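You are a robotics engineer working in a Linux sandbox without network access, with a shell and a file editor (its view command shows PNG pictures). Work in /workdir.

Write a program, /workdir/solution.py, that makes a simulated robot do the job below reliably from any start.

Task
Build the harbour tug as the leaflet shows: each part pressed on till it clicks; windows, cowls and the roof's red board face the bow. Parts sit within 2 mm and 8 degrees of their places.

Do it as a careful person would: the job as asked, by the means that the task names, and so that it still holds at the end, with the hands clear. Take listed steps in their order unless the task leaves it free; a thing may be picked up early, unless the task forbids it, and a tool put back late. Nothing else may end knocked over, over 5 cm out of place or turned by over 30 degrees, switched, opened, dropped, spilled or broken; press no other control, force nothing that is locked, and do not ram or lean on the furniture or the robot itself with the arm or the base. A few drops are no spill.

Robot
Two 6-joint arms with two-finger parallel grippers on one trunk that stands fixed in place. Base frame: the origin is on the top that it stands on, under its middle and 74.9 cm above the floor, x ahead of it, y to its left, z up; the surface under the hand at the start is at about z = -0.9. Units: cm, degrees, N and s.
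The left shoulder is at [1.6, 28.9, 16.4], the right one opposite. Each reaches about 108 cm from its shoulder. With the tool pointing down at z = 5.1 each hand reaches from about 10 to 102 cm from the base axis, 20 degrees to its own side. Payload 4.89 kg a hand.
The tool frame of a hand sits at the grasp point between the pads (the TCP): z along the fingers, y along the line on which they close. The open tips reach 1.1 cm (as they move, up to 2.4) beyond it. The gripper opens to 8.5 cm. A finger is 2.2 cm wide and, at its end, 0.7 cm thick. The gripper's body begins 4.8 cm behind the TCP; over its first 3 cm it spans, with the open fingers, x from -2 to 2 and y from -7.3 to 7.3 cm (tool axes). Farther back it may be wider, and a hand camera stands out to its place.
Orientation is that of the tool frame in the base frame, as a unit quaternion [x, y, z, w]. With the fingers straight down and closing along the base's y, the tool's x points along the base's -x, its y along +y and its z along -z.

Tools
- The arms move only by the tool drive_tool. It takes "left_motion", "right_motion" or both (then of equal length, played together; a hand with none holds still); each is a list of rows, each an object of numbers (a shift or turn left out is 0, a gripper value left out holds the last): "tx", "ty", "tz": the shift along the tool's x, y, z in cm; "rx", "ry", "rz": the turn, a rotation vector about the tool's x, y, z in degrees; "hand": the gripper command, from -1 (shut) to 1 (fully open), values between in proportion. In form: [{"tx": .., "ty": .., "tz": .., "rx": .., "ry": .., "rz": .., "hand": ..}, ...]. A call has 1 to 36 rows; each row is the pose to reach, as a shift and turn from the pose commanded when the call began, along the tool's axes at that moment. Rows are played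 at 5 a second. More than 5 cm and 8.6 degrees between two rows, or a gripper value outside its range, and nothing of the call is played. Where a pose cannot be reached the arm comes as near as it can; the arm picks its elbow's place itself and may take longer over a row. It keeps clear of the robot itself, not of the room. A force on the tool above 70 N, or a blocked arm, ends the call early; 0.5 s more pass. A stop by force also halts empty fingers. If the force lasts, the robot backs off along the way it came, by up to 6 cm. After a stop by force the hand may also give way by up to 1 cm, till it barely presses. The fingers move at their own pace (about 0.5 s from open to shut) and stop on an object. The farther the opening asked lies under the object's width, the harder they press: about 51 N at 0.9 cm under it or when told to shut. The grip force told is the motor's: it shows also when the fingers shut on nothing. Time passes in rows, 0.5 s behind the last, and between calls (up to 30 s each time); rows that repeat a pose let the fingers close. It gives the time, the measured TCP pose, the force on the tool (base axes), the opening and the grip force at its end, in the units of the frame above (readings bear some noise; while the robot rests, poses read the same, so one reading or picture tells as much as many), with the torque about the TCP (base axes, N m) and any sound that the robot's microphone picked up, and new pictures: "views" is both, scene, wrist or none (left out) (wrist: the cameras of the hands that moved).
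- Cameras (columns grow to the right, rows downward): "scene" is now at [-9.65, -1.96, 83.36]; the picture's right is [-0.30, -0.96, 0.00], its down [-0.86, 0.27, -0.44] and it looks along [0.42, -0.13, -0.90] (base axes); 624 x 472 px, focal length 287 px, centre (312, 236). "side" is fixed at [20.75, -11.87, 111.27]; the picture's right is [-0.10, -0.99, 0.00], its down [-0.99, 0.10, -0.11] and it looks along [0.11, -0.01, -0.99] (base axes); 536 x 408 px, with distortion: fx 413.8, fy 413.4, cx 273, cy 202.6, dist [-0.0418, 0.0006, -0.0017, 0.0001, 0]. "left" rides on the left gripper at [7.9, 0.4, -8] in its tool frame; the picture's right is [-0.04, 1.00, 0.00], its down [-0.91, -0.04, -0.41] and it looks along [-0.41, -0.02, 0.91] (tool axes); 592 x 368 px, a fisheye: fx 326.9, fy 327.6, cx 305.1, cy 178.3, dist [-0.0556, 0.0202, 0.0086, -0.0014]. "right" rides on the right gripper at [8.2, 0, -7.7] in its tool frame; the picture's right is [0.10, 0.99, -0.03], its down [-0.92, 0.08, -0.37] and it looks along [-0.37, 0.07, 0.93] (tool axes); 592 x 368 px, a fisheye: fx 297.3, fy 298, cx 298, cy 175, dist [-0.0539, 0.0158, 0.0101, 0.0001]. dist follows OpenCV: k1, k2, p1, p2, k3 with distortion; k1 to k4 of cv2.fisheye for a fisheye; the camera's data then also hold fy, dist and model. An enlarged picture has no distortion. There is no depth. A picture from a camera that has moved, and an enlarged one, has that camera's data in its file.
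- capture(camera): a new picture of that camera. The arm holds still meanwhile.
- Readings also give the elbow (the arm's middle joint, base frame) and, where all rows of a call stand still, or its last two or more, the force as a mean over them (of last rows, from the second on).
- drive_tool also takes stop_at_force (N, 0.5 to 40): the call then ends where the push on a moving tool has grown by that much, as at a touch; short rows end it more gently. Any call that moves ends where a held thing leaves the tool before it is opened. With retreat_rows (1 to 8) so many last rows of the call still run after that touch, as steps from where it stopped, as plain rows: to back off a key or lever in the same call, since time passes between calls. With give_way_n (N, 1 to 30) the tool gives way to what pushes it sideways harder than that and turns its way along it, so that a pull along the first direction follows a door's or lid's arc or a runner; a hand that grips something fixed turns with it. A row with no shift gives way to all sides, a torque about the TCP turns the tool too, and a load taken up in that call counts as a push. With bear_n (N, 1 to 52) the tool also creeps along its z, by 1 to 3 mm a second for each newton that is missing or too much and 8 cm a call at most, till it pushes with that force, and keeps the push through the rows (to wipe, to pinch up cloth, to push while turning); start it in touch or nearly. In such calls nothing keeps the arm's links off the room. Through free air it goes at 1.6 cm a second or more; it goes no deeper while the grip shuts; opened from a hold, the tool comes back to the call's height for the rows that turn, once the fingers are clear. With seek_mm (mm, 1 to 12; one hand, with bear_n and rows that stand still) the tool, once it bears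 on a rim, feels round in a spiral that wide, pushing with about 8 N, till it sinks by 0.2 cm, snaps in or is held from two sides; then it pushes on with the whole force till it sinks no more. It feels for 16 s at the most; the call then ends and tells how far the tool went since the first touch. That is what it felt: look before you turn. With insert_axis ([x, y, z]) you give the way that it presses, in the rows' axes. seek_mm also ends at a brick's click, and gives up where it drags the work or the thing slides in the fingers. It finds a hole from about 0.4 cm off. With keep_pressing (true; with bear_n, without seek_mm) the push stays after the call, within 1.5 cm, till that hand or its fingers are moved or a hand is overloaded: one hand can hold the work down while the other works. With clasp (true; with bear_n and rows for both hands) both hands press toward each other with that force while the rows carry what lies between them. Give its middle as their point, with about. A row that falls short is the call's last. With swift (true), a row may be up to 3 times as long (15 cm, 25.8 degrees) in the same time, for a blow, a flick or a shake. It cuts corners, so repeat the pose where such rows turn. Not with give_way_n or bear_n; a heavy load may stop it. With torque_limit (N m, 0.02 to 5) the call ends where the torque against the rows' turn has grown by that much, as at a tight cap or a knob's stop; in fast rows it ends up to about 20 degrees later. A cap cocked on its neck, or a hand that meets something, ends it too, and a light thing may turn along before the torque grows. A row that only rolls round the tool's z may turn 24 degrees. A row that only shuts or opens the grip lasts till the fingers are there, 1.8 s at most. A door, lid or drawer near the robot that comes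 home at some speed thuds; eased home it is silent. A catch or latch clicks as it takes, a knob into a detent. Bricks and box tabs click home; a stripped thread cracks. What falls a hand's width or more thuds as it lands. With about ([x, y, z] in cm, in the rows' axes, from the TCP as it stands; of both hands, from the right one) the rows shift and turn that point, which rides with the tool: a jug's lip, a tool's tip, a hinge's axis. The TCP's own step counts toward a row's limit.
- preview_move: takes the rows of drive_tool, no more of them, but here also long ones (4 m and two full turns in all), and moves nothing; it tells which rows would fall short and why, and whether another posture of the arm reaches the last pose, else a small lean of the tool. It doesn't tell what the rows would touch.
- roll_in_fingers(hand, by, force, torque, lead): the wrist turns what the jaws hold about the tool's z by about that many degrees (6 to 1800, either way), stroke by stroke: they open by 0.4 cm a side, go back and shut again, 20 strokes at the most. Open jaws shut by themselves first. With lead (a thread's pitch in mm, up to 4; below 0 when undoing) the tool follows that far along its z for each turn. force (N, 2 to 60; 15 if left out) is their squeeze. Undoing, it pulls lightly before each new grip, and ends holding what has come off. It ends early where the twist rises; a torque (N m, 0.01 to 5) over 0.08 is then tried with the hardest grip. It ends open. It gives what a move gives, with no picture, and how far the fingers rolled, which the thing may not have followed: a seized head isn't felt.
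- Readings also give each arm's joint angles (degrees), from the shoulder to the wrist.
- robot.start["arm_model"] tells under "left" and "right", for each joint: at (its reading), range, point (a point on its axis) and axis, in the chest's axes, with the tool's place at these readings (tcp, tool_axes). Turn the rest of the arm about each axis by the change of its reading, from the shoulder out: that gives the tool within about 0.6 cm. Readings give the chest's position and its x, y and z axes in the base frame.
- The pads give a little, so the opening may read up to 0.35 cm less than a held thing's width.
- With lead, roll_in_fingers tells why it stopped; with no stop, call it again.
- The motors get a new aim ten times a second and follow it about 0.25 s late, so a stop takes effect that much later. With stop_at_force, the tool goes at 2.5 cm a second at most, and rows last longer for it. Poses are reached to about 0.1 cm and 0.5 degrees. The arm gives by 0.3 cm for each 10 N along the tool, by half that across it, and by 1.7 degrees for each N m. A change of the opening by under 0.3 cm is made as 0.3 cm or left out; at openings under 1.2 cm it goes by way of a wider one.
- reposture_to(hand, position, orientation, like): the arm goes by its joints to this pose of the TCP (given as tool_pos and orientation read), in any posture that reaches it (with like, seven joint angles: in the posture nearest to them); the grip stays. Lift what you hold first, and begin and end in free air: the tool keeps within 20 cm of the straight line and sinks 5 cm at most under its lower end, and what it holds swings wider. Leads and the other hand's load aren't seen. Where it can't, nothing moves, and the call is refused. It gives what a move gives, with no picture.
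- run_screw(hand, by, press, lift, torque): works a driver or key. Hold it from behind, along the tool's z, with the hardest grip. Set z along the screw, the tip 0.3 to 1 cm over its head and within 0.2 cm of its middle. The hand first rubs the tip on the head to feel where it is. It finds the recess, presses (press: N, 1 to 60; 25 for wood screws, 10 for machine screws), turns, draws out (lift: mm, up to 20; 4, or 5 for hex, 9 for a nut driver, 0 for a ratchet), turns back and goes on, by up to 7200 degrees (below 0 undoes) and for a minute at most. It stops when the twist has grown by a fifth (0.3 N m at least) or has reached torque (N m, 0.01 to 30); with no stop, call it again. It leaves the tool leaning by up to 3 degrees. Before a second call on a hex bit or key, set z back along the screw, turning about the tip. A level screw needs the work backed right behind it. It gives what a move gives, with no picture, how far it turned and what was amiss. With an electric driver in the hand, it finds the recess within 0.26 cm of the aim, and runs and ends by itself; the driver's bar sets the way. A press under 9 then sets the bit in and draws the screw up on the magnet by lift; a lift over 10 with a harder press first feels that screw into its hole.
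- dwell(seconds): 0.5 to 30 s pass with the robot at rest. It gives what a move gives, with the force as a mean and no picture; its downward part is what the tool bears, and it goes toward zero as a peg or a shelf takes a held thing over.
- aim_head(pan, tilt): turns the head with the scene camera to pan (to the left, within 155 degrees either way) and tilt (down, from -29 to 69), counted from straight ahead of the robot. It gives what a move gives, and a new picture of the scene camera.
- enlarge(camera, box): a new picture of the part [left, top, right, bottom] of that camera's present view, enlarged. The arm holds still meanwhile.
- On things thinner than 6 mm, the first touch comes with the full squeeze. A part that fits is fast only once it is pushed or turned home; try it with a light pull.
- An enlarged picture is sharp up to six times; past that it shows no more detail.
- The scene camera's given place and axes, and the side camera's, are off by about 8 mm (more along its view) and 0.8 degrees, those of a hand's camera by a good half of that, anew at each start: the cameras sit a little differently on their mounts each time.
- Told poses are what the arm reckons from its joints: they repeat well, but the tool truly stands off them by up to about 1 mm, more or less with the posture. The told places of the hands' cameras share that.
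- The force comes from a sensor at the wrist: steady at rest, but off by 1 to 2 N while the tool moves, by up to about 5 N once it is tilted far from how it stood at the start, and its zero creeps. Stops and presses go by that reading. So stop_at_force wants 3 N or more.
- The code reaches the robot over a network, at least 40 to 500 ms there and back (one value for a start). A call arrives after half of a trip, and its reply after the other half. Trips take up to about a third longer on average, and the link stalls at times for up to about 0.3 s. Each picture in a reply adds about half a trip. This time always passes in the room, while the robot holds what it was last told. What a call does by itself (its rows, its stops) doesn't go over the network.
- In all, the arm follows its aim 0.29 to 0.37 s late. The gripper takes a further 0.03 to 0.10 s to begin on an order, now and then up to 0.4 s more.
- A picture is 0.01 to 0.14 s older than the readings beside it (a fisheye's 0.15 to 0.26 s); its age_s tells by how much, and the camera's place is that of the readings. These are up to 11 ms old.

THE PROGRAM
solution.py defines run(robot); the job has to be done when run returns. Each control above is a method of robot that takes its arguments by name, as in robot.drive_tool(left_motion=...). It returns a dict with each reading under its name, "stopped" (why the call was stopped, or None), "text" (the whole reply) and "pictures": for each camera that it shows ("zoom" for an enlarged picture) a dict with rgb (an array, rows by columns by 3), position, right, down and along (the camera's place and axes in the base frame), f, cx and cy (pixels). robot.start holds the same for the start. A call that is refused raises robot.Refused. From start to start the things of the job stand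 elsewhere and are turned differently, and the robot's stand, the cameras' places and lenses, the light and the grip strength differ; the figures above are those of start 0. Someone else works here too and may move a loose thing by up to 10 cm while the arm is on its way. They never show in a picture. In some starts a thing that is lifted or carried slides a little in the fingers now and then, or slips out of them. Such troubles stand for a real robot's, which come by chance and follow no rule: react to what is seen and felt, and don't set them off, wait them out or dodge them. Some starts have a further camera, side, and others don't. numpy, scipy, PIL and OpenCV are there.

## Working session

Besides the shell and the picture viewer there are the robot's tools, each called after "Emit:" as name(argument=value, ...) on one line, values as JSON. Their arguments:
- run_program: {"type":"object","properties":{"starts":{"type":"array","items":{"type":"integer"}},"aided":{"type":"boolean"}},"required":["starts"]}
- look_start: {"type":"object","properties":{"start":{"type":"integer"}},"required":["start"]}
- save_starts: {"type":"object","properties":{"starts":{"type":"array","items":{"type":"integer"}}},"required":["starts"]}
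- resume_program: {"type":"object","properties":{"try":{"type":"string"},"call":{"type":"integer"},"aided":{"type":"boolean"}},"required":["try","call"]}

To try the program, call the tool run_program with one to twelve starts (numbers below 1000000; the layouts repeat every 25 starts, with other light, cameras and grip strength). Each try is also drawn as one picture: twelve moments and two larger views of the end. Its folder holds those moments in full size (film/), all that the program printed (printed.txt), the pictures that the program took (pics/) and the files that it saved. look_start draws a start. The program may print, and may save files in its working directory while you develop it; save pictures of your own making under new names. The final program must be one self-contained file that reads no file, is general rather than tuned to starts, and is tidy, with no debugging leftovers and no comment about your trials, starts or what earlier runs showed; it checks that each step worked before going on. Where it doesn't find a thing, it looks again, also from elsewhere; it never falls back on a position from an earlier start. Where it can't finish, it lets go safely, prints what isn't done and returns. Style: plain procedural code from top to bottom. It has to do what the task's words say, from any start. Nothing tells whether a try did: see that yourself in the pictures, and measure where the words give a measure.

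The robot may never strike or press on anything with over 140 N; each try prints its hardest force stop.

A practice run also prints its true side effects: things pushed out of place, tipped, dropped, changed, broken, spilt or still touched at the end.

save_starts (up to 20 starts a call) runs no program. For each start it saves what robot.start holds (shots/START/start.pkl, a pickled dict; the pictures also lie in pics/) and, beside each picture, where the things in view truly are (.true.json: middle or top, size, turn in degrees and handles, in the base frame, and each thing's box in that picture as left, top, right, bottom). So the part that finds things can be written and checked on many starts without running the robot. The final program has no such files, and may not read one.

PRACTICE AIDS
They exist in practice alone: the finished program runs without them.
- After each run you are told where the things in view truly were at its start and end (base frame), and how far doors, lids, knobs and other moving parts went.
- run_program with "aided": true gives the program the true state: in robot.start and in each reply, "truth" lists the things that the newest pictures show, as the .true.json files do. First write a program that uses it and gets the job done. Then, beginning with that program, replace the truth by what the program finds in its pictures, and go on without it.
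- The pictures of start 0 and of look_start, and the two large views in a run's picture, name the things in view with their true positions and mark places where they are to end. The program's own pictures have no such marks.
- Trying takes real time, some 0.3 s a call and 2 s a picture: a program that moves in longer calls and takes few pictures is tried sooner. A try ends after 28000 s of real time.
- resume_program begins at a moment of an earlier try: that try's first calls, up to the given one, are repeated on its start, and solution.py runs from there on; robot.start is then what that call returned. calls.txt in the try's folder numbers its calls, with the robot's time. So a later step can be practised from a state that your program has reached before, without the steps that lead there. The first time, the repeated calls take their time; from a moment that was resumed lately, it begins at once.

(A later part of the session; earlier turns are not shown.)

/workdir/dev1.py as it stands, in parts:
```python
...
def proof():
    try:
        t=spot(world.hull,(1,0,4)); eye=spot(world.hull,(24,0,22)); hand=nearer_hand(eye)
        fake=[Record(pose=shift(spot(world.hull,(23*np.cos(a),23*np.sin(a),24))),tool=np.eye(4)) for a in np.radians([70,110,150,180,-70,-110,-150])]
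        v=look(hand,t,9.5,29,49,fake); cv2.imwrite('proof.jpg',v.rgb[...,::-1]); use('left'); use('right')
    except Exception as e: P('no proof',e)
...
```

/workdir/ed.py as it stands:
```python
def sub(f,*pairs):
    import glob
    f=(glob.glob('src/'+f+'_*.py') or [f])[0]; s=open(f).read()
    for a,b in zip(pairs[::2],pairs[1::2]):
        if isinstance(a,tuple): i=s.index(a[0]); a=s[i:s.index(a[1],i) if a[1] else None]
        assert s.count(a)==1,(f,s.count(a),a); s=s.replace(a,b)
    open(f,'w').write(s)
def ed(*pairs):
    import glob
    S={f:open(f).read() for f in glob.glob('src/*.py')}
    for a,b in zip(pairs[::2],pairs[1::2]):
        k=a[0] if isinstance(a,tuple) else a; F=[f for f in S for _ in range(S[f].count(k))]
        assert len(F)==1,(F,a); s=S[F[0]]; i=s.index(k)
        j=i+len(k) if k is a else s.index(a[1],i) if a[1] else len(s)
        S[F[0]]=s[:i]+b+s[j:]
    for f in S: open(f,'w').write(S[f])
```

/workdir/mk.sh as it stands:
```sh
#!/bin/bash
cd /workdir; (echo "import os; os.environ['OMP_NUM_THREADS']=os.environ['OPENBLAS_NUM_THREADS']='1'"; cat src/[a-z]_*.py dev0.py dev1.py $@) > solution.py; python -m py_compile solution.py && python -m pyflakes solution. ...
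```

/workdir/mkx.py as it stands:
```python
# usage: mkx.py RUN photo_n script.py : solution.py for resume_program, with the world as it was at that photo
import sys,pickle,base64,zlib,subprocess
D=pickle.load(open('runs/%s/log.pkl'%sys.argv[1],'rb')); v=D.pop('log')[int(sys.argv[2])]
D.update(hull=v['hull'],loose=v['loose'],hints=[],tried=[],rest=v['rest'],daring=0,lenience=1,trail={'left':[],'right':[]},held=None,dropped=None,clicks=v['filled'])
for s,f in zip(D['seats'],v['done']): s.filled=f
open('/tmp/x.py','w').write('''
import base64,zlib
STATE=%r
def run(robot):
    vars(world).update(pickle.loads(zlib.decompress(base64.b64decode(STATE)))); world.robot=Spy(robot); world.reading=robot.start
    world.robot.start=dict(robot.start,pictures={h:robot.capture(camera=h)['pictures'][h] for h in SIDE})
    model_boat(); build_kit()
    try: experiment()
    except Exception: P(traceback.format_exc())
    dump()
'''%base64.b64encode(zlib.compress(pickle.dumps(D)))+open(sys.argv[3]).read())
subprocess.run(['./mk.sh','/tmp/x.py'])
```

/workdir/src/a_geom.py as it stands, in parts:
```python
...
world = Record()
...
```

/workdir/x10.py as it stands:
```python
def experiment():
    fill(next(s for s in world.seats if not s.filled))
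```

```bash
cd /workdir && cut -c1-200 runs/051_start172/out.txt | grep -v '^ #\|^photo' | uniq | head -40; python mkx.py 043_start171 138 x10.py
```

```text
=====SEAT 11 cowl call 0 cpu 2
INSPECT cowl [ 6.45 29.9   0.22] -> [('cowl', array([ 6.45, 29.91,  0.19]), np.float64(0.82), 0.71)]
PLAN fit none cowl [ 6.45 29.91  0.19] [ 1.   -0.01 -0.02]
PLAN detour none cowl [ 6.45 29.91  0.19] [ 1.   -0.01 -0.02]
!! TROUBLE PLAN drag cowl [ 6.45 29.91  0.19] 0 ('left', array([ 2.69, 29.86,  2.04]), 50, array([ 5.07, -1.85,  0.  ]), np.False_)
INSPECT cowl [ 9.45 28.82  0.19] -> [('cowl', array([10.35, 28.6 ,  0.22]), np.float64(0.84), 0.76)]
PLAN fit none cowl [10.35 28.6   0.22] [ 1.   -0.01 -0.01]
PLAN detour cowl [10.35 28.6   0.22] up [ 1.   -0.01 -0.01] l 36/36 c4.8 play 1.2 slant 0.0 w 1.18 from [ 8.88 27.06  2.35] to [32.43 17.64  3.32]
   fit take_hold part sup 0.73 d [0.01 0.02 0.  ] r [-0.2 -0.2 -0.1]
INSPECT cowl [33.92 19.13  1.2 ] -> [('cowl', array([33.91, 19.16,  1.03]), np.float64(0.8), 0.5)]
PLAN fit cowl [33.91 19.16  1.03] up [ 1.   -0.   -0.01] l 60/29v c4.0 play 1.2 slant 0.0 w 1.18 from [34.62 19.86  3.04] to [28.35 -9.45  9.72]
   fit take_hold part sup 0.67 d [ 0.   -0.07  0.02] r [-0.2 -0.2  0.3]
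   fit check_grip part sup 0.62 d [-0.04 -0.01  0.01] r [ 0.1 -1.  -0. ]
   fit check_grip part sup 0.66 d [-0.19 -0.01  0.15] r [ 0.2  0.2 -0.1]
   fit sight_boat boat sup 0.72 d [0.03 0.04 0.  ] r [0. 0. 0.]
GOAL [28.38 -9.38  9.67]
TOUCH 0.12 [ 0.03 -0.02] [28.38 -9.38]
PRESSGOAL [28.35 -6.57 12.86]
   fit sight_boat boat sup 0.72 d [ 0.04 -0.    0.01] r [ 0.  0. -0.]
```

Emit:
resume_program(try="043_start171", call=610)

```text
start 171: the program ran to its end; ended at 1483 s after 73 calls; force stops 0; side effects: none; picture: runs/052_start171/film.png
truly, at the start (base frame, cm): deckhouse middle [45.7, 4.9, 1.4], turned 81.0 degrees; towing winch middle [27.2, 32.1, 1.3], turned 67.0 degrees; engine hatch middle [48.2, -8.8, 0.7], turned -18.0 degrees; lifeboat middle [67.3, 34.0, 0.1], turned 130.0 degrees; anchor windlass middle [46.1, -24.1, 0.7], turned 53.0 degrees; wheelhouse middle [18.9, -7.8, 0.6], turned -1.0 degrees; wheelhouse roof middle [47.8, -39.1, 0.3], turned -67.0 degrees; signal mast middle [35.7, 41.9, 0.3], turned -12.0 degrees; roof beacon middle [43.8, -14.9, 0.5], turned 123.0 degrees; smokestack middle [43.7, 17.8, 1.2], turned -152.0 degrees; smokestack crown middle [31.0, 53.6, -0.4], turned -118.0 degrees; bollard middle [49.4, 52.6, -0.3], turned -16.0 degrees; bollard middle [18.4, 40.7, -0.3], turned 166.0 degrees; bollard middle [36.0, -21.4, 0.5], turned -60.0 degrees; life raft middle [19.6, 26.4, -0.3], turned 70.0 degrees; life raft middle [19.7, -23.7, -0.3], turned 87.0 degrees
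truly, at the end (base frame, cm): deckhouse middle [30.6, 4.0, 5.3], turned -91.0 degrees; towing winch middle [30.9, 13.5, 5.2], turned 89.0 degrees; engine hatch middle [31.0, 17.7, 4.6], turned -91.0 degrees; lifeboat middle [31.0, 17.7, 6.0], turned 89.0 degrees; anchor windlass middle [30.4, -5.6, 4.9], turned -91.0 degrees; wheelhouse middle [18.9, -7.8, 0.6], turned -1.0 degrees; wheelhouse roof middle [47.8, -39.1, 0.3], turned -67.0 degrees; signal mast middle [35.7, 41.9, 0.3], turned -12.0 degrees; roof beacon middle [43.8, -14.9, 0.5], turned 123.0 degrees; smokestack middle [43.7, 17.8, 1.2], turned -152.0 degrees; smokestack crown middle [31.0, 53.6, -0.4], turned -118.0 degrees; bollard middle [29.3, 21.4, 4.8], turned 170.0 degrees; bollard middle [32.8, 21.3, 4.8], turned 111.0 degrees; bollard middle [30.3, -9.0, 4.8], turned -112.0 degrees; life raft middle [34.9, 8.1, 4.8], turned 89.0 degrees; life raft middle [26.6, 8.3, 4.8], turned -91.0 degrees
```

```bash
cd /workdir && cut -c1-200 runs/052_start171/out.txt | grep -v '^ #\|^photo' | uniq | head -40
```

```text
=====SEAT 13 green light call 0 cpu 2
INSPECT green light [ 14.18 -39.12  -0.38] -> []
SCAN [ 14.18 -39.12  -0.38] [('green', 14, -39, 25)] HINTS []
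INSPECT green light [ 14.02 -39.19  -0.44] -> []
SCAN [ 14.02 -39.19  -0.44] [('green', 14, -39, 33)] HINTS []
INSPECT green light [ 14.   -39.12  -0.53] -> []
SCAN [ 14.   -39.12  -0.53] [('green', 14, -39, 46)] HINTS []
INSPECT green light [ 14.18 -39.17  -0.43] -> [('green light', array([ 14.2 , -39.05,  -0.28]), np.float64(0.77), 0.31)]
PLAN fit none green light [ 14.2  -39.05  -0.28] [0.99 0.15 0.02]
PLAN detour none green light [ 14.2  -39.05  -0.28] [0.99 0.15 0.02]
!! TROUBLE PLAN drag green light [ 14.2  -39.05  -0.28] 1.7 None
PLAN detour none green light [ 14.2  -39.05  -0.28] [0.99 0.15 0.02]
PLAN detour green light [ 14.2  -39.05  -0.28] up [0.99 0.15 0.02] r 53/53 c5.7 play 1.8 slant 0.8 w 1.25 from [ 16.07 -38.25   1.51] to [ 24.39 -20.73   2.41]
   fit take_hold part sup 0.73 d [-0.03 -0.09 -0.03] r [ 0.  -0.5 -0.5]
INSPECT green light [ 25.95 -21.87   0.6 ] -> [('green light', array([ 26.07, -21.66,   0.44]), np.float64(0.88), 0.71)]
PLAN fit green light [ 26.07 -21.66   0.44] up [0.99 0.13 0.02] r 58/29v c2.1 play 1.2 slant 0.0 w 1.25 from [ 27.62 -22.7    2.11] to [25.79  1.36  9.27]
   fit take_hold part sup 0.90 d [-0.02  0.02  0.01] r [-0.1 -0.2  0.6]
   fit check_grip part sup 0.55 d [-0.03  0.01  0.01] r [ 0.5 -0.4 -0.2]
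   fit check_grip part sup 0.51 d [ 0.04 -0.01 -0.08] r [ 0.4  8.7 -0.3]
   fit sight_boat boat sup 0.79 d [ 0.01 -0.02 -0.01] r [-0. -0.  0.]
GOAL [25.75  1.42  9.31]
TOUCH 0.16 [-0.04 -0.02] [25.75  1.42]
PRESSGOAL [26.74  0.03 10.9 ]
   fit sight_boat boat sup 0.86 d [-0.02  0.    0.  ] r [-0.  0.  0.]
```

```bash
cd /workdir && cat > /tmp/e.py <<'EOF'
from ed import ed
ed('''on_top=on_top[best, 0])
    return None''','''on_top=on_top[best, 0])
    world.daring = 0
    return None''',
'''        if plan:
            return plan
    return None''','''        if plan:
            return plan
    world.daring = 0
    return None''',
'''    if is_cramped:
        world.daring = 0
''','''    if is_cramped:
''')
EOF
PYTHONPATH=. python /tmp/e.py; ./mk.sh; cp -r src keep/src_h; awk 'length>135' src/*.py; cat cnt.py; df -h /workdir | tail -1
```

```text
import sys,glob
for d in sorted(glob.glob('runs/%s_*'%sys.argv[1])):
    t=' '.join(l.split('heard')[1] for l in open(d+'/out.txt') if 'heard' in l)
    print(d,'snap',t.count('snap'),'pop',t.count('pop'),'thud',t.count('thud'))
/dev/vda        252G   15G   67G  18% /
```

Emit:
run_program(starts=[179,180,181,182,183,184,185,186,187,188,189,190])

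```text
start 179: the program ran to its end; ended at 1815 s after 865 calls; force stops 0; side effects: none; picture: runs/053_start179/film.png
truly, at the start (base frame, cm): deckhouse middle [40.7, 10.2, 1.8], turned 77.0 degrees; towing winch middle [39.4, -5.9, 1.6], turned 165.0 degrees; engine hatch middle [37.0, 29.4, 1.0], turned -139.0 degrees; lifeboat middle [18.9, 47.1, 1.2], turned 58.0 degrees; anchor windlass middle [28.5, -26.0, 1.0], turned 54.0 degrees; wheelhouse middle [45.9, -18.5, 1.8], turned 87.0 degrees; wheelhouse roof middle [3.5, -14.9, 0.1], turned -152.0 degrees; signal mast middle [26.9, 45.1, 0.6], turned 31.0 degrees; roof beacon middle [21.3, -30.9, 0.8], turned -56.0 degrees; smokestack middle [16.6, 53.5, 0.7], turned 159.0 degrees; smokestack crown middle [19.2, 41.4, 0.7], turned -179.0 degrees; bollard middle [25.8, 33.5, 0.8], turned -175.0 degrees; bollard middle [48.7, 44.7, -0.1], turned -1.0 degrees; bollard middle [16.0, -29.3, -0.1], turned 0.0 degrees; life raft middle [16.2, 25.9, -0.1], turned -115.0 degrees; life raft middle [16.9, 5.1, -0.1], turned 127.0 degrees
truly, at the end (base frame, cm): deckhouse middle [27.4, 5.7, 5.9], turned -88.0 degrees; towing winch middle [27.0, 15.7, 5.7], turned -88.0 degrees; engine hatch middle [26.9, 20.1, 5.1], turned -88.0 degrees; lifeboat middle [26.9, 20.1, 6.6], turned 92.0 degrees; anchor windlass middle [27.7, -4.5, 5.4], turned -88.0 degrees; wheelhouse middle [27.5, 1.2, 8.6], turned -88.0 degrees; wheelhouse roof middle [27.5, 1.2, 10.5], turned -88.0 degrees; signal mast middle [27.5, 2.7, 14.8], turned -88.0 degrees; roof beacon middle [27.6, -0.3, 11.9], turned -24.0 degrees; smokestack middle [27.3, 6.8, 9.2], turned -99.0 degrees; smokestack crown middle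 [27.3, 6.8, 11.5], turned 104.0 degrees; bollard middle [28.6, 24.1, 5.3], turned 155.0 degrees; bollard middle [24.9, 24.0, 5.3], turned 141.0 degrees; bollard middle [27.8, -8.0, 5.3], turned -114.0 degrees; life raft middle [22.8, 9.9, 5.4], turned -88.0 degrees; life raft middle [31.6, 10.2, 5.4], turned 92.0 degrees
The tug is built.

start 180: the program ran to its end; ended at 1836 s after 805 calls; force stops 0; side effects: none; picture: runs/053_start180/film.png
truly, at the start (base frame, cm): deckhouse middle [41.0, 6.4, 2.3], turned 78.0 degrees; towing winch middle [38.2, -8.5, 2.2], turned -74.0 degrees; engine hatch middle [28.9, 29.3, 1.6], turned 15.0 degrees; lifeboat middle [21.5, 44.8, 1.8], turned -59.0 degrees; anchor windlass middle [14.4, -30.8, 0.7], turned 80.0 degrees; wheelhouse middle [32.1, -41.5, 1.4], turned 176.0 degrees; wheelhouse roof middle [19.0, -24.6, 1.5], turned 45.0 degrees; signal mast middle [46.1, 40.9, 1.1], turned -32.0 degrees; roof beacon middle [41.0, -39.9, 0.5], turned 0.0 degrees; smokestack middle [35.7, 49.1, 1.2], turned 44.0 degrees; smokestack crown middle [36.3, 36.1, 1.3], turned -65.0 degrees; bollard middle [21.8, 38.1, 1.4], turned 136.0 degrees; bollard middle [38.2, 50.1, 0.5], turned 35.0 degrees; bollard middle [23.6, -43.2, 0.5], turned 164.0 degrees; life raft middle [19.7, 39.7, 1.4], turned -27.0 degrees; life raft middle [34.4, -20.3, 1.4], turned -124.0 degrees
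truly, at the end (base frame, cm): deckhouse middle [26.8, 3.2, 6.3], turned -91.0 degrees; towing winch middle [27.0, 12.9, 6.1], turned 89.0 degrees; engine hatch middle [27.1, 17.2, 5.6], turned 89.0 degrees; lifeboat middle [27.1, 17.2, 7.0], turned -91.0 degrees; anchor windlass middle [26.6, -6.7, 5.9], turned 88.0 degrees; wheelhouse middle [26.7, -1.2, 8.9], turned -91.0 degrees; wheelhouse roof middle [26.7, -1.2, 10.8], turned -91.0 degrees; signal mast middle [26.8, 0.2, 15.0], turned -90.0 degrees; roof beacon middle [26.7, -2.6, 12.1], turned -56.0 degrees; smokestack middle [26.8, 4.3, 9.5], turned 142.0 degrees; smokestack crown middle [26.8, 4.3, 11.7], turned -122.0 degrees; bollard middle [29.0, 20.9, 5.8], turned 115.0 degrees; bollard middle [25.4, 21.0, 5.8], turned 160.0 degrees; bollard middle [26.6, -10.1, 5.8], turned 11.0 degrees; life raft middle [22.6, 7.5, 5.8], turned -91.0 degrees; life raft middle [31.2, 7.4, 5.8], turned 89.0 degrees
The tug is built.

start 181: the program ran to its end; ended at 1687 s after 778 calls; force stops 0; side effects: none; picture: runs/053_start181/film.png
truly, at the start (base frame, cm): deckhouse middle [42.7, -1.5, 1.7], turned 80.0 degrees; towing winch middle [39.9, 30.9, 1.6], turned -17.0 degrees; engine hatch middle [43.7, -15.5, 1.0], turned 66.0 degrees; lifeboat middle [60.7, 30.6, 0.3], turned 110.0 degrees; anchor windlass middle [20.4, -31.4, 0.6], turned -178.0 degrees; wheelhouse middle [26.5, -41.2, 1.7], turned 54.0 degrees; wheelhouse roof middle [41.8, -48.6, 0.6], turned 26.0 degrees; signal mast middle [31.6, 19.9, 0.6], turned -28.0 degrees; roof beacon middle [19.0, -37.4, -0.1], turned 139.0 degrees; smokestack middle [37.5, 43.1, 0.7], turned -53.0 degrees; smokestack crown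 middle [22.8, 20.9, 0.7], turned 13.0 degrees; bollard middle [43.9, 16.5, 0.8], turned 42.0 degrees; bollard middle [36.9, -28.2, 0.8], turned -163.0 degrees; bollard middle [39.7, -30.3, 0.8], turned 11.0 degrees; life raft middle [28.3, 35.1, 0.8], turned -138.0 degrees; life raft middle [25.3, -50.7, -0.1], turned 98.0 degrees
truly, at the end (base frame, cm): deckhouse middle [29.6, -5.6, 5.7], turned -89.0 degrees; towing winch middle [29.3, 4.0, 5.5], turned -89.0 degrees; engine hatch middle [29.2, 8.3, 5.0], turned 91.0 degrees; lifeboat middle [29.2, 8.3, 6.4], turned -88.0 degrees; anchor windlass middle [29.8, -15.4, 5.2], turned -89.0 degrees; wheelhouse middle [29.7, -9.9, 8.3], turned -89.0 degrees; wheelhouse roof middle [29.7, -9.9, 10.1], turned -89.0 degrees; signal mast middle [29.6, -8.5, 14.3], turned -89.0 degrees; roof beacon middle [29.7, -11.3, 11.4], turned -44.0 degrees; smokestack middle [29.5, -4.5, 8.9], turned -97.0 degrees; smokestack crown middle [29.5, -4.5, 11.1], turned 72.0 degrees; bollard middle [30.9, 12.0, 5.1], turned 128.0 degrees; bollard middle [27.4, 12.0, 5.1], turned 173.0 degrees; bollard middle [29.8, -18.7, 5.1], turned -6.0 degrees; life raft middle [33.7, -1.3, 5.2], turned 91.0 degrees; life raft middle [25.2, -1.5, 5.2], turned -89.0 degrees
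The tug is built.

start 182: the program ran to its end; ended at 1695 s after 820 calls; force stops 0; side effects: none; picture: runs/053_start182/film.png
truly, at the start (base frame, cm): deckhouse middle [42.3, -9.9, 2.1], turned 85.0 degrees; towing winch middle [36.5, 17.2, 2.0], turned -22.0 degrees; engine hatch middle [42.7, -24.6, 1.4], turned 127.0 degrees; lifeboat middle [49.2, 15.7, 1.2], turned 136.0 degrees; anchor windlass middle [29.6, -37.3, 1.4], turned 115.0 degrees; wheelhouse middle [53.7, -43.5, 1.2], turned 93.0 degrees; wheelhouse roof middle [21.0, -43.7, 1.3], turned 10.0 degrees; signal mast middle [17.2, 34.1, 0.1], turned -3.0 degrees; roof beacon middle [46.4, -34.2, 1.2], turned -178.0 degrees; smokestack middle [14.8, 31.7, 1.0], turned -57.0 degrees; smokestack crown middle [34.0, 31.2, 0.8], turned -35.0 degrees; bollard middle [21.8, 28.5, 1.2], turned -26.0 degrees; bollard middle [42.9, 28.4, 1.2], turned -46.0 degrees; bollard middle [22.3, -56.1, 0.3], turned 39.0 degrees; life raft middle [50.4, 23.1, 0.3], turned -52.0 degrees; life raft middle [44.6, -40.9, 1.2], turned -82.0 degrees
truly, at the end (base frame, cm): deckhouse middle [29.0, -13.6, 6.1], turned -89.0 degrees; towing winch middle [28.8, -4.0, 5.9], turned 91.0 degrees; engine hatch middle [28.8, 0.3, 5.4], turned 91.0 degrees; lifeboat middle [28.8, 0.3, 6.8], turned -89.0 degrees; anchor windlass middle [29.1, -23.3, 5.6], turned 91.0 degrees; wheelhouse middle [29.0, -17.9, 8.7], turned -89.0 degrees; wheelhouse roof middle [29.0, -17.9, 10.5], turned -89.0 degrees; signal mast middle [29.0, -16.5, 14.6], turned 91.0 degrees; roof beacon middle [29.1, -19.3, 11.8], turned -46.0 degrees; smokestack middle [29.0, -12.5, 9.2], turned 179.0 degrees; smokestack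 crown middle [29.0, -12.5, 11.5], turned -55.0 degrees; bollard middle [30.5, 4.0, 5.5], turned 165.0 degrees; bollard middle [26.9, 4.0, 5.5], turned 179.0 degrees; bollard middle [29.2, -26.7, 5.5], turned -119.0 degrees; life raft middle [24.7, -9.4, 5.6], turned -89.0 degrees; life raft middle [33.1, -9.3, 5.6], turned 91.0 degrees
Trying again: the mast slipped out of the fingers.
The tug is built.

start 183: the program ran to its end; ended at 1639 s after 798 calls; force stops 0; side effects: none; picture: runs/053_start183/film.png
truly, at the start (base frame, cm): deckhouse middle [41.8, 1.6, 2.3], turned 88.0 degrees; towing winch middle [40.2, 42.3, 2.2], turned 128.0 degrees; engine hatch middle [39.3, -11.7, 1.6], turned 6.0 degrees; lifeboat middle [23.7, 31.5, 1.8], turned 105.0 degrees; anchor windlass middle [42.8, -28.5, 1.6], turned -156.0 degrees; wheelhouse middle [19.2, -31.2, 2.3], turned 75.0 degrees; wheelhouse roof middle [25.7, -30.1, 1.5], turned 89.0 degrees; signal mast middle [28.6, 44.2, 1.0], turned 44.0 degrees; roof beacon middle [31.0, -41.9, 0.5], turned -109.0 degrees; smokestack middle [37.6, 50.5, 1.2], turned 137.0 degrees; smokestack crown middle [18.1, 38.1, 1.3], turned 70.0 degrees; bollard middle [19.0, 42.9, 1.4], turned -53.0 degrees; bollard middle [43.4, 47.8, 0.5], turned 180.0 degrees; bollard middle [46.2, -37.1, 1.4], turned -58.0 degrees; life raft middle [40.8, 12.4, 1.4], turned 124.0 degrees; life raft middle [26.6, -44.7, 0.5], turned -5.0 degrees
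truly, at the end (base frame, cm): deckhouse middle [27.1, 0.1, 6.5], turned -89.0 degrees; towing winch middle [26.8, 10.3, 6.4], turned 91.0 degrees; engine hatch middle [26.7, 14.8, 5.8], turned 91.0 degrees; lifeboat middle [26.7, 14.8, 7.3], turned 91.0 degrees; anchor windlass middle [27.3, -10.3, 6.1], turned 91.0 degrees; wheelhouse middle [27.2, -4.5, 9.3], turned -89.0 degrees; wheelhouse roof middle [27.2, -4.5, 11.3], turned -89.0 degrees; signal mast middle [27.1, -3.0, 15.7], turned 91.0 degrees; roof beacon middle [27.2, -6.0, 12.7], turned -104.0 degrees; smokestack middle [27.0, 1.2, 9.9], turned -73.0 degrees; smokestack crown middle [27.0, 1.2, 12.3], turned 38.0 degrees; bollard middle [28.5, 18.8, 6.0], turned -177.0 degrees; bollard middle [24.8, 18.7, 6.0], turned -177.0 degrees; bollard middle [27.4, -13.9, 6.0], turned -102.0 degrees; life raft middle [31.4, 4.6, 6.0], turned 91.0 degrees; life raft middle [22.5, 4.4, 6.0], turned 91.0 degrees
The tug is built.

start 184: the program ran to its end; ended at 1702 s after 809 calls; force stops 0; side effects: none; picture: runs/053_start184/film.png
truly, at the start (base frame, cm): deckhouse middle [42.4, -12.5, 1.8], turned 79.0 degrees; towing winch middle [41.7, 4.2, 1.7], turned 81.0 degrees; engine hatch middle [43.4, -25.7, 1.1], turned 164.0 degrees; lifeboat middle [35.7, 27.1, 1.3], turned -93.0 degrees; anchor windlass middle [36.2, -40.2, 1.1], turned -40.0 degrees; wheelhouse middle [47.2, -58.5, 1.5], turned -20.0 degrees; wheelhouse roof middle [50.5, -41.0, 0.6], turned -20.0 degrees; signal mast middle [50.5, 27.5, -0.2], turned 103.0 degrees; roof beacon middle [16.8, -16.5, 0.0], turned 128.0 degrees; smokestack middle [42.2, 0.1, 1.6], turned 45.0 degrees; smokestack crown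 middle [5.2, 24.6, -0.1], turned 45.0 degrees; bollard middle [20.5, 30.6, 0.0], turned 98.0 degrees; bollard middle [50.4, 18.8, 0.0], turned 31.0 degrees; bollard middle [22.0, -59.4, 0.0], turned 52.0 degrees; life raft middle [26.7, 25.2, 0.9], turned -140.0 degrees; life raft middle [20.7, -41.3, 0.9], turned 115.0 degrees
truly, at the end (base frame, cm): deckhouse middle [27.6, -16.0, 6.0], turned -91.0 degrees; towing winch middle [27.7, -5.8, 5.9], turned 90.0 degrees; engine hatch middle [27.8, -1.4, 5.3], turned 90.0 degrees; lifeboat middle [27.8, -1.4, 6.8], turned -90.0 degrees; anchor windlass middle [27.5, -26.3, 5.6], turned 90.0 degrees; wheelhouse middle [27.6, -20.6, 8.8], turned -90.0 degrees; wheelhouse roof middle [27.6, -20.6, 10.7], turned -90.0 degrees; signal mast middle [27.6, -19.1, 15.1], turned 89.0 degrees; roof beacon middle [27.6, -22.1, 12.1], turned -101.0 degrees; smokestack middle [27.6, -14.8, 9.4], turned -176.0 degrees; smokestack crown middle [27.6, -14.8, 11.7], turned 45.0 degrees; bollard middle [25.9, 2.6, 5.5], turned 157.0 degrees; bollard middle [29.7, 2.6, 5.5], turned -37.0 degrees; bollard middle [27.5, -29.9, 5.5], turned 157.0 degrees; life raft middle [23.2, -11.5, 5.5], turned -91.0 degrees; life raft middle [32.1, -11.6, 5.5], turned 90.0 degrees
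Trying again: the cowl slipped out of the fingers.
Trying again: the green light slipped out of the fingers.
Trying again: the fingers did not close on the beacon.
The tug is built.

start 185: the program ran to its end; ended at 2003 s after 768 calls; force stops 0; side effects: none; picture: runs/053_start185/film.png
truly, at the start (base frame, cm): deckhouse middle [45.6, 4.0, 2.1], turned 75.0 degrees; towing winch middle [36.4, 29.6, 2.0], turned 145.0 degrees; engine hatch middle [44.9, -8.4, 1.4], turned 117.0 degrees; lifeboat middle [47.6, 16.3, 1.6], turned 109.0 degrees; anchor windlass middle [49.5, -28.6, 0.5], turned 59.0 degrees; wheelhouse middle [38.4, -48.2, 1.3], turned 9.0 degrees; wheelhouse roof middle [20.3, -35.9, 1.2], turned -165.0 degrees; signal mast middle [37.4, 44.7, 0.8], turned 84.0 degrees; roof beacon middle [32.3, -40.0, 0.3], turned -153.0 degrees; smokestack middle [49.0, 50.4, 1.1], turned -17.0 degrees; smokestack crown middle [57.4, 27.2, 0.2], turned 87.0 degrees; bollard middle [49.4, 46.0, 0.3], turned 72.0 degrees; bollard middle [43.5, 26.0, 1.2], turned 164.0 degrees; bollard middle [40.3, -24.8, 1.2], turned -146.0 degrees; life raft middle [20.0, 8.3, 0.3], turned -93.0 degrees; life raft middle [28.3, -27.9, 1.2], turned -33.0 degrees
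truly, at the end (base frame, cm): deckhouse middle [30.7, 2.7, 6.2], turned -97.0 degrees; towing winch middle [31.8, 12.7, 6.1], turned 83.0 degrees; engine hatch middle [32.4, 17.1, 5.5], turned 83.0 degrees; lifeboat middle [32.4, 17.1, 7.0], turned 84.0 degrees; anchor windlass middle [29.5, -7.5, 5.8], turned 84.0 degrees; wheelhouse middle [30.1, -1.8, 9.0], turned -97.0 degrees; wheelhouse roof middle [30.1, -1.8, 10.9], turned -97.0 degrees; signal mast middle [30.3, -0.4, 15.3], turned 83.0 degrees; roof beacon middle [30.0, -3.3, 12.3], turned -50.0 degrees; smokestack middle [30.8, 3.8, 9.6], turned -81.0 degrees; smokestack crown middle [30.8, 3.8, 11.9], turned 92.0 degrees; bollard middle [34.7, 20.8, 5.7], turned 128.0 degrees; bollard middle [31.0, 21.2, 5.7], turned 172.0 degrees; bollard middle [29.0, -11.0, 5.7], turned 47.0 degrees; life raft middle [35.6, 6.5, 5.7], turned 84.0 degrees; life raft middle [26.8, 7.6, 5.7], turned -97.0 degrees
Trying again: the bollard is no longer where it was.
The tug is built.

start 186: the program ran to its end; ended at 1614 s after 757 calls; force stops 0; side effects: none; picture: runs/053_start186/film.png
truly, at the start (base frame, cm): deckhouse middle [44.3, 6.4, 1.6], turned 95.0 degrees; towing winch middle [47.8, 45.9, 1.4], turned -114.0 degrees; engine hatch middle [41.3, -6.5, 0.9], turned 9.0 degrees; lifeboat middle [31.9, 32.7, 1.1], turned 153.0 degrees; anchor windlass middle [18.4, -35.8, 0.0], turned 50.0 degrees; wheelhouse middle [44.6, -24.9, 1.6], turned 112.0 degrees; wheelhouse roof middle [34.4, -40.1, -0.1], turned 24.0 degrees; signal mast middle [31.4, 54.5, -0.4], turned 146.0 degrees; roof beacon middle [51.3, -29.8, -0.2], turned -48.0 degrees; smokestack middle [43.8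, 35.0, 1.4], turned 132.0 degrees; smokestack crown middle [43.5, 28.5, 0.6], turned -96.0 degrees; bollard middle [20.3, 53.1, -0.2], turned -41.0 degrees; bollard middle [26.5, 54.1, -0.2], turned 122.0 degrees; bollard middle [43.8, -18.3, 0.7], turned -104.0 degrees; life raft middle [42.3, 53.3, -0.2], turned 54.0 degrees; life raft middle [51.9, -18.0, -0.2], turned 140.0 degrees
truly, at the end (base frame, cm): deckhouse middle [28.5, 6.0, 5.6], turned -90.0 degrees; towing winch middle [28.5, 15.7, 5.4], turned 90.0 degrees; engine hatch middle [28.5, 20.0, 4.8], turned 90.0 degrees; lifeboat middle [28.5, 20.0, 6.3], turned -90.0 degrees; anchor windlass middle [28.6, -3.8, 5.1], turned -90.0 degrees; wheelhouse middle [28.6, 1.7, 8.2], turned -90.0 degrees; wheelhouse roof middle [28.6, 1.7, 10.1], turned -90.0 degrees; signal mast middle [28.6, 3.1, 14.2], turned -90.0 degrees; roof beacon middle [28.6, 0.2, 11.4], turned 96.0 degrees; smokestack middle [28.5, 7.1, 8.8], turned -95.0 degrees; smokestack crown middle [28.5, 7.1, 11.0], turned -141.0 degrees; bollard middle [26.7, 23.8, 5.0], turned 170.0 degrees; bollard middle [30.2, 23.8, 5.0], turned 125.0 degrees; bollard middle [28.6, -7.2, 5.0], turned -9.0 degrees; life raft middle [24.3, 10.2, 5.1], turned -90.0 degrees; life raft middle [32.8, 10.3, 5.1], turned 90.0 degrees
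The tug is built.

start 187: the program ran to its end; ended at 1857 s after 829 calls; force stops 0; side effects: none; picture: runs/053_start187/film.png
truly, at the start (base frame, cm): deckhouse middle [42.7, 1.0, 1.8], turned -79.0 degrees; towing winch middle [48.4, 30.7, 1.6], turned 95.0 degrees; engine hatch middle [41.6, -15.0, 1.0], turned -58.0 degrees; lifeboat middle [28.4, 23.9, 1.2], turned 39.0 degrees; anchor windlass middle [17.2, -21.0, 0.2], turned -13.0 degrees; wheelhouse middle [23.7, -36.2, 1.8], turned -82.0 degrees; wheelhouse roof middle [23.0, -42.7, 0.9], turned -11.0 degrees; signal mast middle [25.6, 48.2, -0.3], turned 86.0 degrees; roof beacon middle [48.5, -25.5, 0.8], turned 100.0 degrees; smokestack middle [17.1, 33.7, 0.7], turned 133.0 degrees; smokestack crown middle [47.7, 46.9, -0.1], turned -12.0 degrees; bollard middle [28.4, 34.2, 0.8], turned -40.0 degrees; bollard middle [31.3, 30.0, 0.8], turned 9.0 degrees; bollard middle [42.6, -40.8, 0.8], turned -95.0 degrees; life raft middle [44.4, 23.6, 0.8], turned 53.0 degrees; life raft middle [32.7, -37.0, 0.8], turned 149.0 degrees
truly, at the end (base frame, cm): deckhouse middle [29.2, -2.0, 5.8], turned -90.0 degrees; towing winch middle [29.2, 7.9, 5.7], turned 90.0 degrees; engine hatch middle [29.2, 12.3, 5.1], turned 90.0 degrees; lifeboat middle [29.2, 12.3, 6.6], turned -90.0 degrees; anchor windlass middle [29.3, -12.1, 5.4], turned 91.0 degrees; wheelhouse middle [29.3, -6.5, 8.5], turned -90.0 degrees; wheelhouse roof middle [29.3, -6.5, 10.4], turned -90.0 degrees; signal mast middle [29.2, -5.0, 14.7], turned 90.0 degrees; roof beacon middle [29.3, -7.9, 11.8], turned -17.0 degrees; smokestack middle [29.2, -0.9, 9.1], turned 11.0 degrees; smokestack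 crown middle [29.2, -0.9, 11.4], turned 4.0 degrees; bollard middle [31.0, 16.2, 5.3], turned 144.0 degrees; bollard middle [29.3, -15.6, 5.3], turned -108.0 degrees; bollard middle [27.3, 16.1, 5.3], turned 177.0 degrees; life raft middle [33.6, 2.3, 5.3], turned 90.0 degrees; life raft middle [24.9, 2.3, 5.3], turned -90.0 degrees
Trying again: the hatch slipped out of the fingers.
Trying again: the red light has not clicked home.
The tug is built.

start 188: the program ran to its end; ended at 1612 s after 790 calls; force stops 0; side effects: none; picture: runs/053_start188/film.png
truly, at the start (base frame, cm): deckhouse middle [44.7, -8.3, 2.2], turned 91.0 degrees; towing winch middle [41.9, 20.2, 2.1], turned 169.0 degrees; engine hatch middle [38.0, -20.1, 1.5], turned -12.0 degrees; lifeboat middle [25.2, 18.7, 1.7], turned -172.0 degrees; anchor windlass middle [15.9, -31.8, 0.9], turned 174.0 degrees; wheelhouse middle [43.3, -44.7, 2.2], turned -145.0 degrees; wheelhouse roof middle [35.6, -43.3, 1.4], turned 160.0 degrees; signal mast middle [27.0, 41.8, 0.2], turned 161.0 degrees; roof beacon middle [24.3, -42.7, 1.3], turned -47.0 degrees; smokestack middle [55.6, 18.0, 1.2], turned -35.0 degrees; smokestack crown middle [32.1, 31.6, 1.2], turned 33.0 degrees; bollard middle [24.7, -32.9, 1.3], turned 75.0 degrees; bollard middle [23.7, 25.2, 1.3], turned 15.0 degrees; bollard middle [15.0, -23.1, 0.4], turned 118.0 degrees; life raft middle [48.1, 10.0, 1.3], turned 124.0 degrees; life raft middle [39.2, -26.2, 1.3], turned 144.0 degrees
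truly, at the end (base frame, cm): deckhouse middle [28.4, -8.2, 6.2], turned -96.0 degrees; towing winch middle [29.4, 1.5, 6.1], turned 84.0 degrees; engine hatch middle [29.8, 5.8, 5.5], turned 84.0 degrees; lifeboat middle [29.8, 5.8, 7.0], turned 84.0 degrees; anchor windlass middle [27.3, -18.1, 5.8], turned 85.0 degrees; wheelhouse middle [27.9, -12.6, 8.9], turned -96.0 degrees; wheelhouse roof middle [27.9, -12.6, 10.8], turned -96.0 degrees; signal mast middle [28.1, -11.2, 15.0], turned 84.0 degrees; roof beacon middle [27.8, -14.0, 12.1], turned -26.0 degrees; smokestack middle [28.5, -7.1, 9.5], turned -88.0 degrees; smokestack crown middle [28.5, -7.1, 11.7], turned 3.0 degrees; bollard middle [27.0, -21.5, 5.7], turned 2.0 degrees; bollard middle [32.0, 9.4, 5.7], turned 122.0 degrees; bollard middle [28.4, 9.8, 5.7], turned 170.0 degrees; life raft middle [24.5, -3.5, 5.7], turned -96.0 degrees; life raft middle [33.1, -4.4, 5.7], turned 84.0 degrees
The tug is built.

start 189: the program ran to its end; ended at 1647 s after 747 calls; force stops 0; side effects: none; picture: runs/053_start189/film.png
truly, at the start (base frame, cm): deckhouse middle [46.6, 1.5, 1.9], turned 102.0 degrees; towing winch middle [47.8, -10.8, 1.7], turned -30.0 degrees; engine hatch middle [35.3, 37.6, 1.2], turned -102.0 degrees; lifeboat middle [30.0, 47.4, 1.1], turned 179.0 degrees; anchor windlass middle [43.0, -24.5, 1.1], turned 151.0 degrees; wheelhouse middle [50.6, -36.0, 1.9], turned -148.0 degrees; wheelhouse roof middle [23.9, -24.0, 0.8], turned 31.0 degrees; signal mast middle [49.4, 37.7, 0.4], turned -25.0 degrees; roof beacon middle [42.9, -43.6, 0.0], turned 116.0 degrees; smokestack middle [44.0, 43.1, 1.7], turned 166.0 degrees; smokestack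 crown middle [17.7, 50.0, 0.0], turned -96.0 degrees; bollard middle [18.4, 33.9, 0.1], turned -174.0 degrees; bollard middle [47.7, 26.7, 0.9], turned -29.0 degrees; bollard middle [41.1, -30.6, 0.9], turned 29.0 degrees; life raft middle [23.2, 35.3, 1.0], turned -98.0 degrees; life raft middle [47.5, -28.1, 1.0], turned 160.0 degrees
truly, at the end (base frame, cm): deckhouse middle [31.6, 0.8, 6.0], turned -84.0 degrees; towing winch middle [30.6, 10.8, 5.8], turned -84.0 degrees; engine hatch middle [30.2, 15.1, 5.2], turned 96.0 degrees; lifeboat middle [30.2, 15.1, 6.7], turned 96.0 degrees; anchor windlass middle [32.6, -9.3, 5.5], turned -85.0 degrees; wheelhouse middle [32.1, -3.7, 8.7], turned -84.0 degrees; wheelhouse roof middle [32.1, -3.7, 10.6], turned -84.0 degrees; signal mast middle [31.9, -2.2, 14.9], turned 95.0 degrees; roof beacon middle [32.2, -5.1, 12.0], turned 160.0 degrees; smokestack middle [31.5, 2.0, 9.3], turned -67.0 degrees; smokestack crown middle [31.5, 2.0, 11.6], turned -102.0 degrees; bollard middle [33.0, -12.8, 5.4], turned -123.0 degrees; bollard middle [31.6, 19.2, 5.4], turned 160.0 degrees; bollard middle [27.9, 18.8, 5.4], turned -171.0 degrees; life raft middle [35.5, 5.6, 5.5], turned 96.0 degrees; life raft middle [26.8, 4.7, 5.5], turned -84.0 degrees
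The tug is built.

start 190: the program ran to its end; ended at 1902 s after 815 calls; force stops 0; side effects: none; picture: runs/053_start190/film.png
truly, at the start (base frame, cm): deckhouse middle [41.8, -2.3, 1.7], turned -82.0 degrees; towing winch middle [43.5, 14.4, 1.5], turned 147.0 degrees; engine hatch middle [42.5, -16.9, 0.9], turned 69.0 degrees; lifeboat middle [43.9, 22.3, 1.1], turned -135.0 degrees; anchor windlass middle [33.6, -28.0, 0.9], turned 117.0 degrees; wheelhouse middle [46.4, -28.1, 1.7], turned -4.0 degrees; wheelhouse roof middle [26.2, -30.5, 0.8], turned -133.0 degrees; signal mast middle [37.2, 39.1, 0.3], turned 40.0 degrees; roof beacon middle [41.9, -32.3, 0.7], turned 175.0 degrees; smokestack middle [52.9, 34.8, 0.6], turned -144.0 degrees; smokestack crown middle [46.4, 36.4, 0.4], turned -83.0 degrees; bollard middle [39.3, 16.5, 0.7], turned -93.0 degrees; bollard middle [46.8, 42.0, -0.1], turned -67.0 degrees; bollard middle [41.7, -21.1, 0.7], turned -130.0 degrees; life raft middle [19.2, 40.4, -0.1], turned -164.0 degrees; life raft middle [15.5, -24.9, -0.1], turned -70.0 degrees
truly, at the end (base frame, cm): deckhouse middle [27.7, -4.9, 5.9], turned -87.0 degrees; towing winch middle [27.2, 5.3, 5.7], turned 92.0 degrees; engine hatch middle [27.0, 9.7, 5.1], turned 93.0 degrees; lifeboat middle [27.0, 9.7, 6.6], turned 93.0 degrees; anchor windlass middle [28.1, -15.2, 5.4], turned 93.0 degrees; wheelhouse middle [27.9, -9.5, 8.6], turned -88.0 degrees; wheelhouse roof middle [27.9, -9.5, 10.6], turned -88.0 degrees; signal mast middle [27.8, -8.0, 14.9], turned 93.0 degrees; roof beacon middle [27.9, -11.0, 12.0], turned -46.0 degrees; smokestack middle [27.6, -3.7, 9.2], turned 132.0 degrees; smokestack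 crown middle [27.6, -3.7, 11.6], turned -86.0 degrees; bollard middle [28.7, 13.8, 5.3], turned -31.0 degrees; bollard middle [25.0, 13.6, 5.3], turned 179.0 degrees; bollard middle [28.3, -18.8, 5.3], turned -1.0 degrees; life raft middle [23.0, -0.7, 5.3], turned -87.0 degrees; life raft middle [31.9, -0.3, 5.3], turned -87.0 degrees
Trying again: the cowl slipped out of the fingers.
The tug is built.
```

```bash
cd /workdir && python cnt.py 053 && ls runs/053_start179 && rm -f pics/a.png && python - <<'EOF'
import cv2,glob,numpy as np
ims=[cv2.imread(f) for f in sorted(glob.glob('runs/053_*/proof.jpg'))]
print([i.shape for i in ims])
ims=[cv2.resize(i,(660,int(660*ims[0].shape[0]/ims[0].shape[1])),interpolation=cv2.INTER_AREA) for i in ims]
cv2.imwrite('pics/a.png',np.vstack([np.hstack(ims[k:k+3]) for k in range(0,12,3)]))
EOF
```

```text
runs/053_start179 snap 22 pop 2 thud 0
runs/053_start180 snap 20 pop 0 thud 0
runs/053_start181 snap 20 pop 0 thud 0
runs/053_start182 snap 20 pop 0 thud 0
runs/053_start183 snap 20 pop 0 thud 0
runs/053_start184 snap 20 pop 0 thud 0
runs/053_start185 snap 21 pop 1 thud 0
runs/053_start186 snap 20 pop 0 thud 0
runs/053_start187 snap 20 pop 0 thud 0
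runs/053_start188 snap 21 pop 1 thud 0
runs/053_start189 snap 20 pop 0 thud 0
runs/053_start190 snap 21 pop 1 thud 0
calls.txt
film
film.png
log.pkl
out.txt
pics
printed.txt
proof.jpg
solution.py
[(592, 592, 3), (592, 592, 3), (592, 592, 3), (592, 592, 3), (592, 592, 3), (592, 592, 3), (592, 592, 3), (592, 592, 3), (592, 592, 3), (592, 592, 3), (592, 592, 3), (592, 592, 3)]
```

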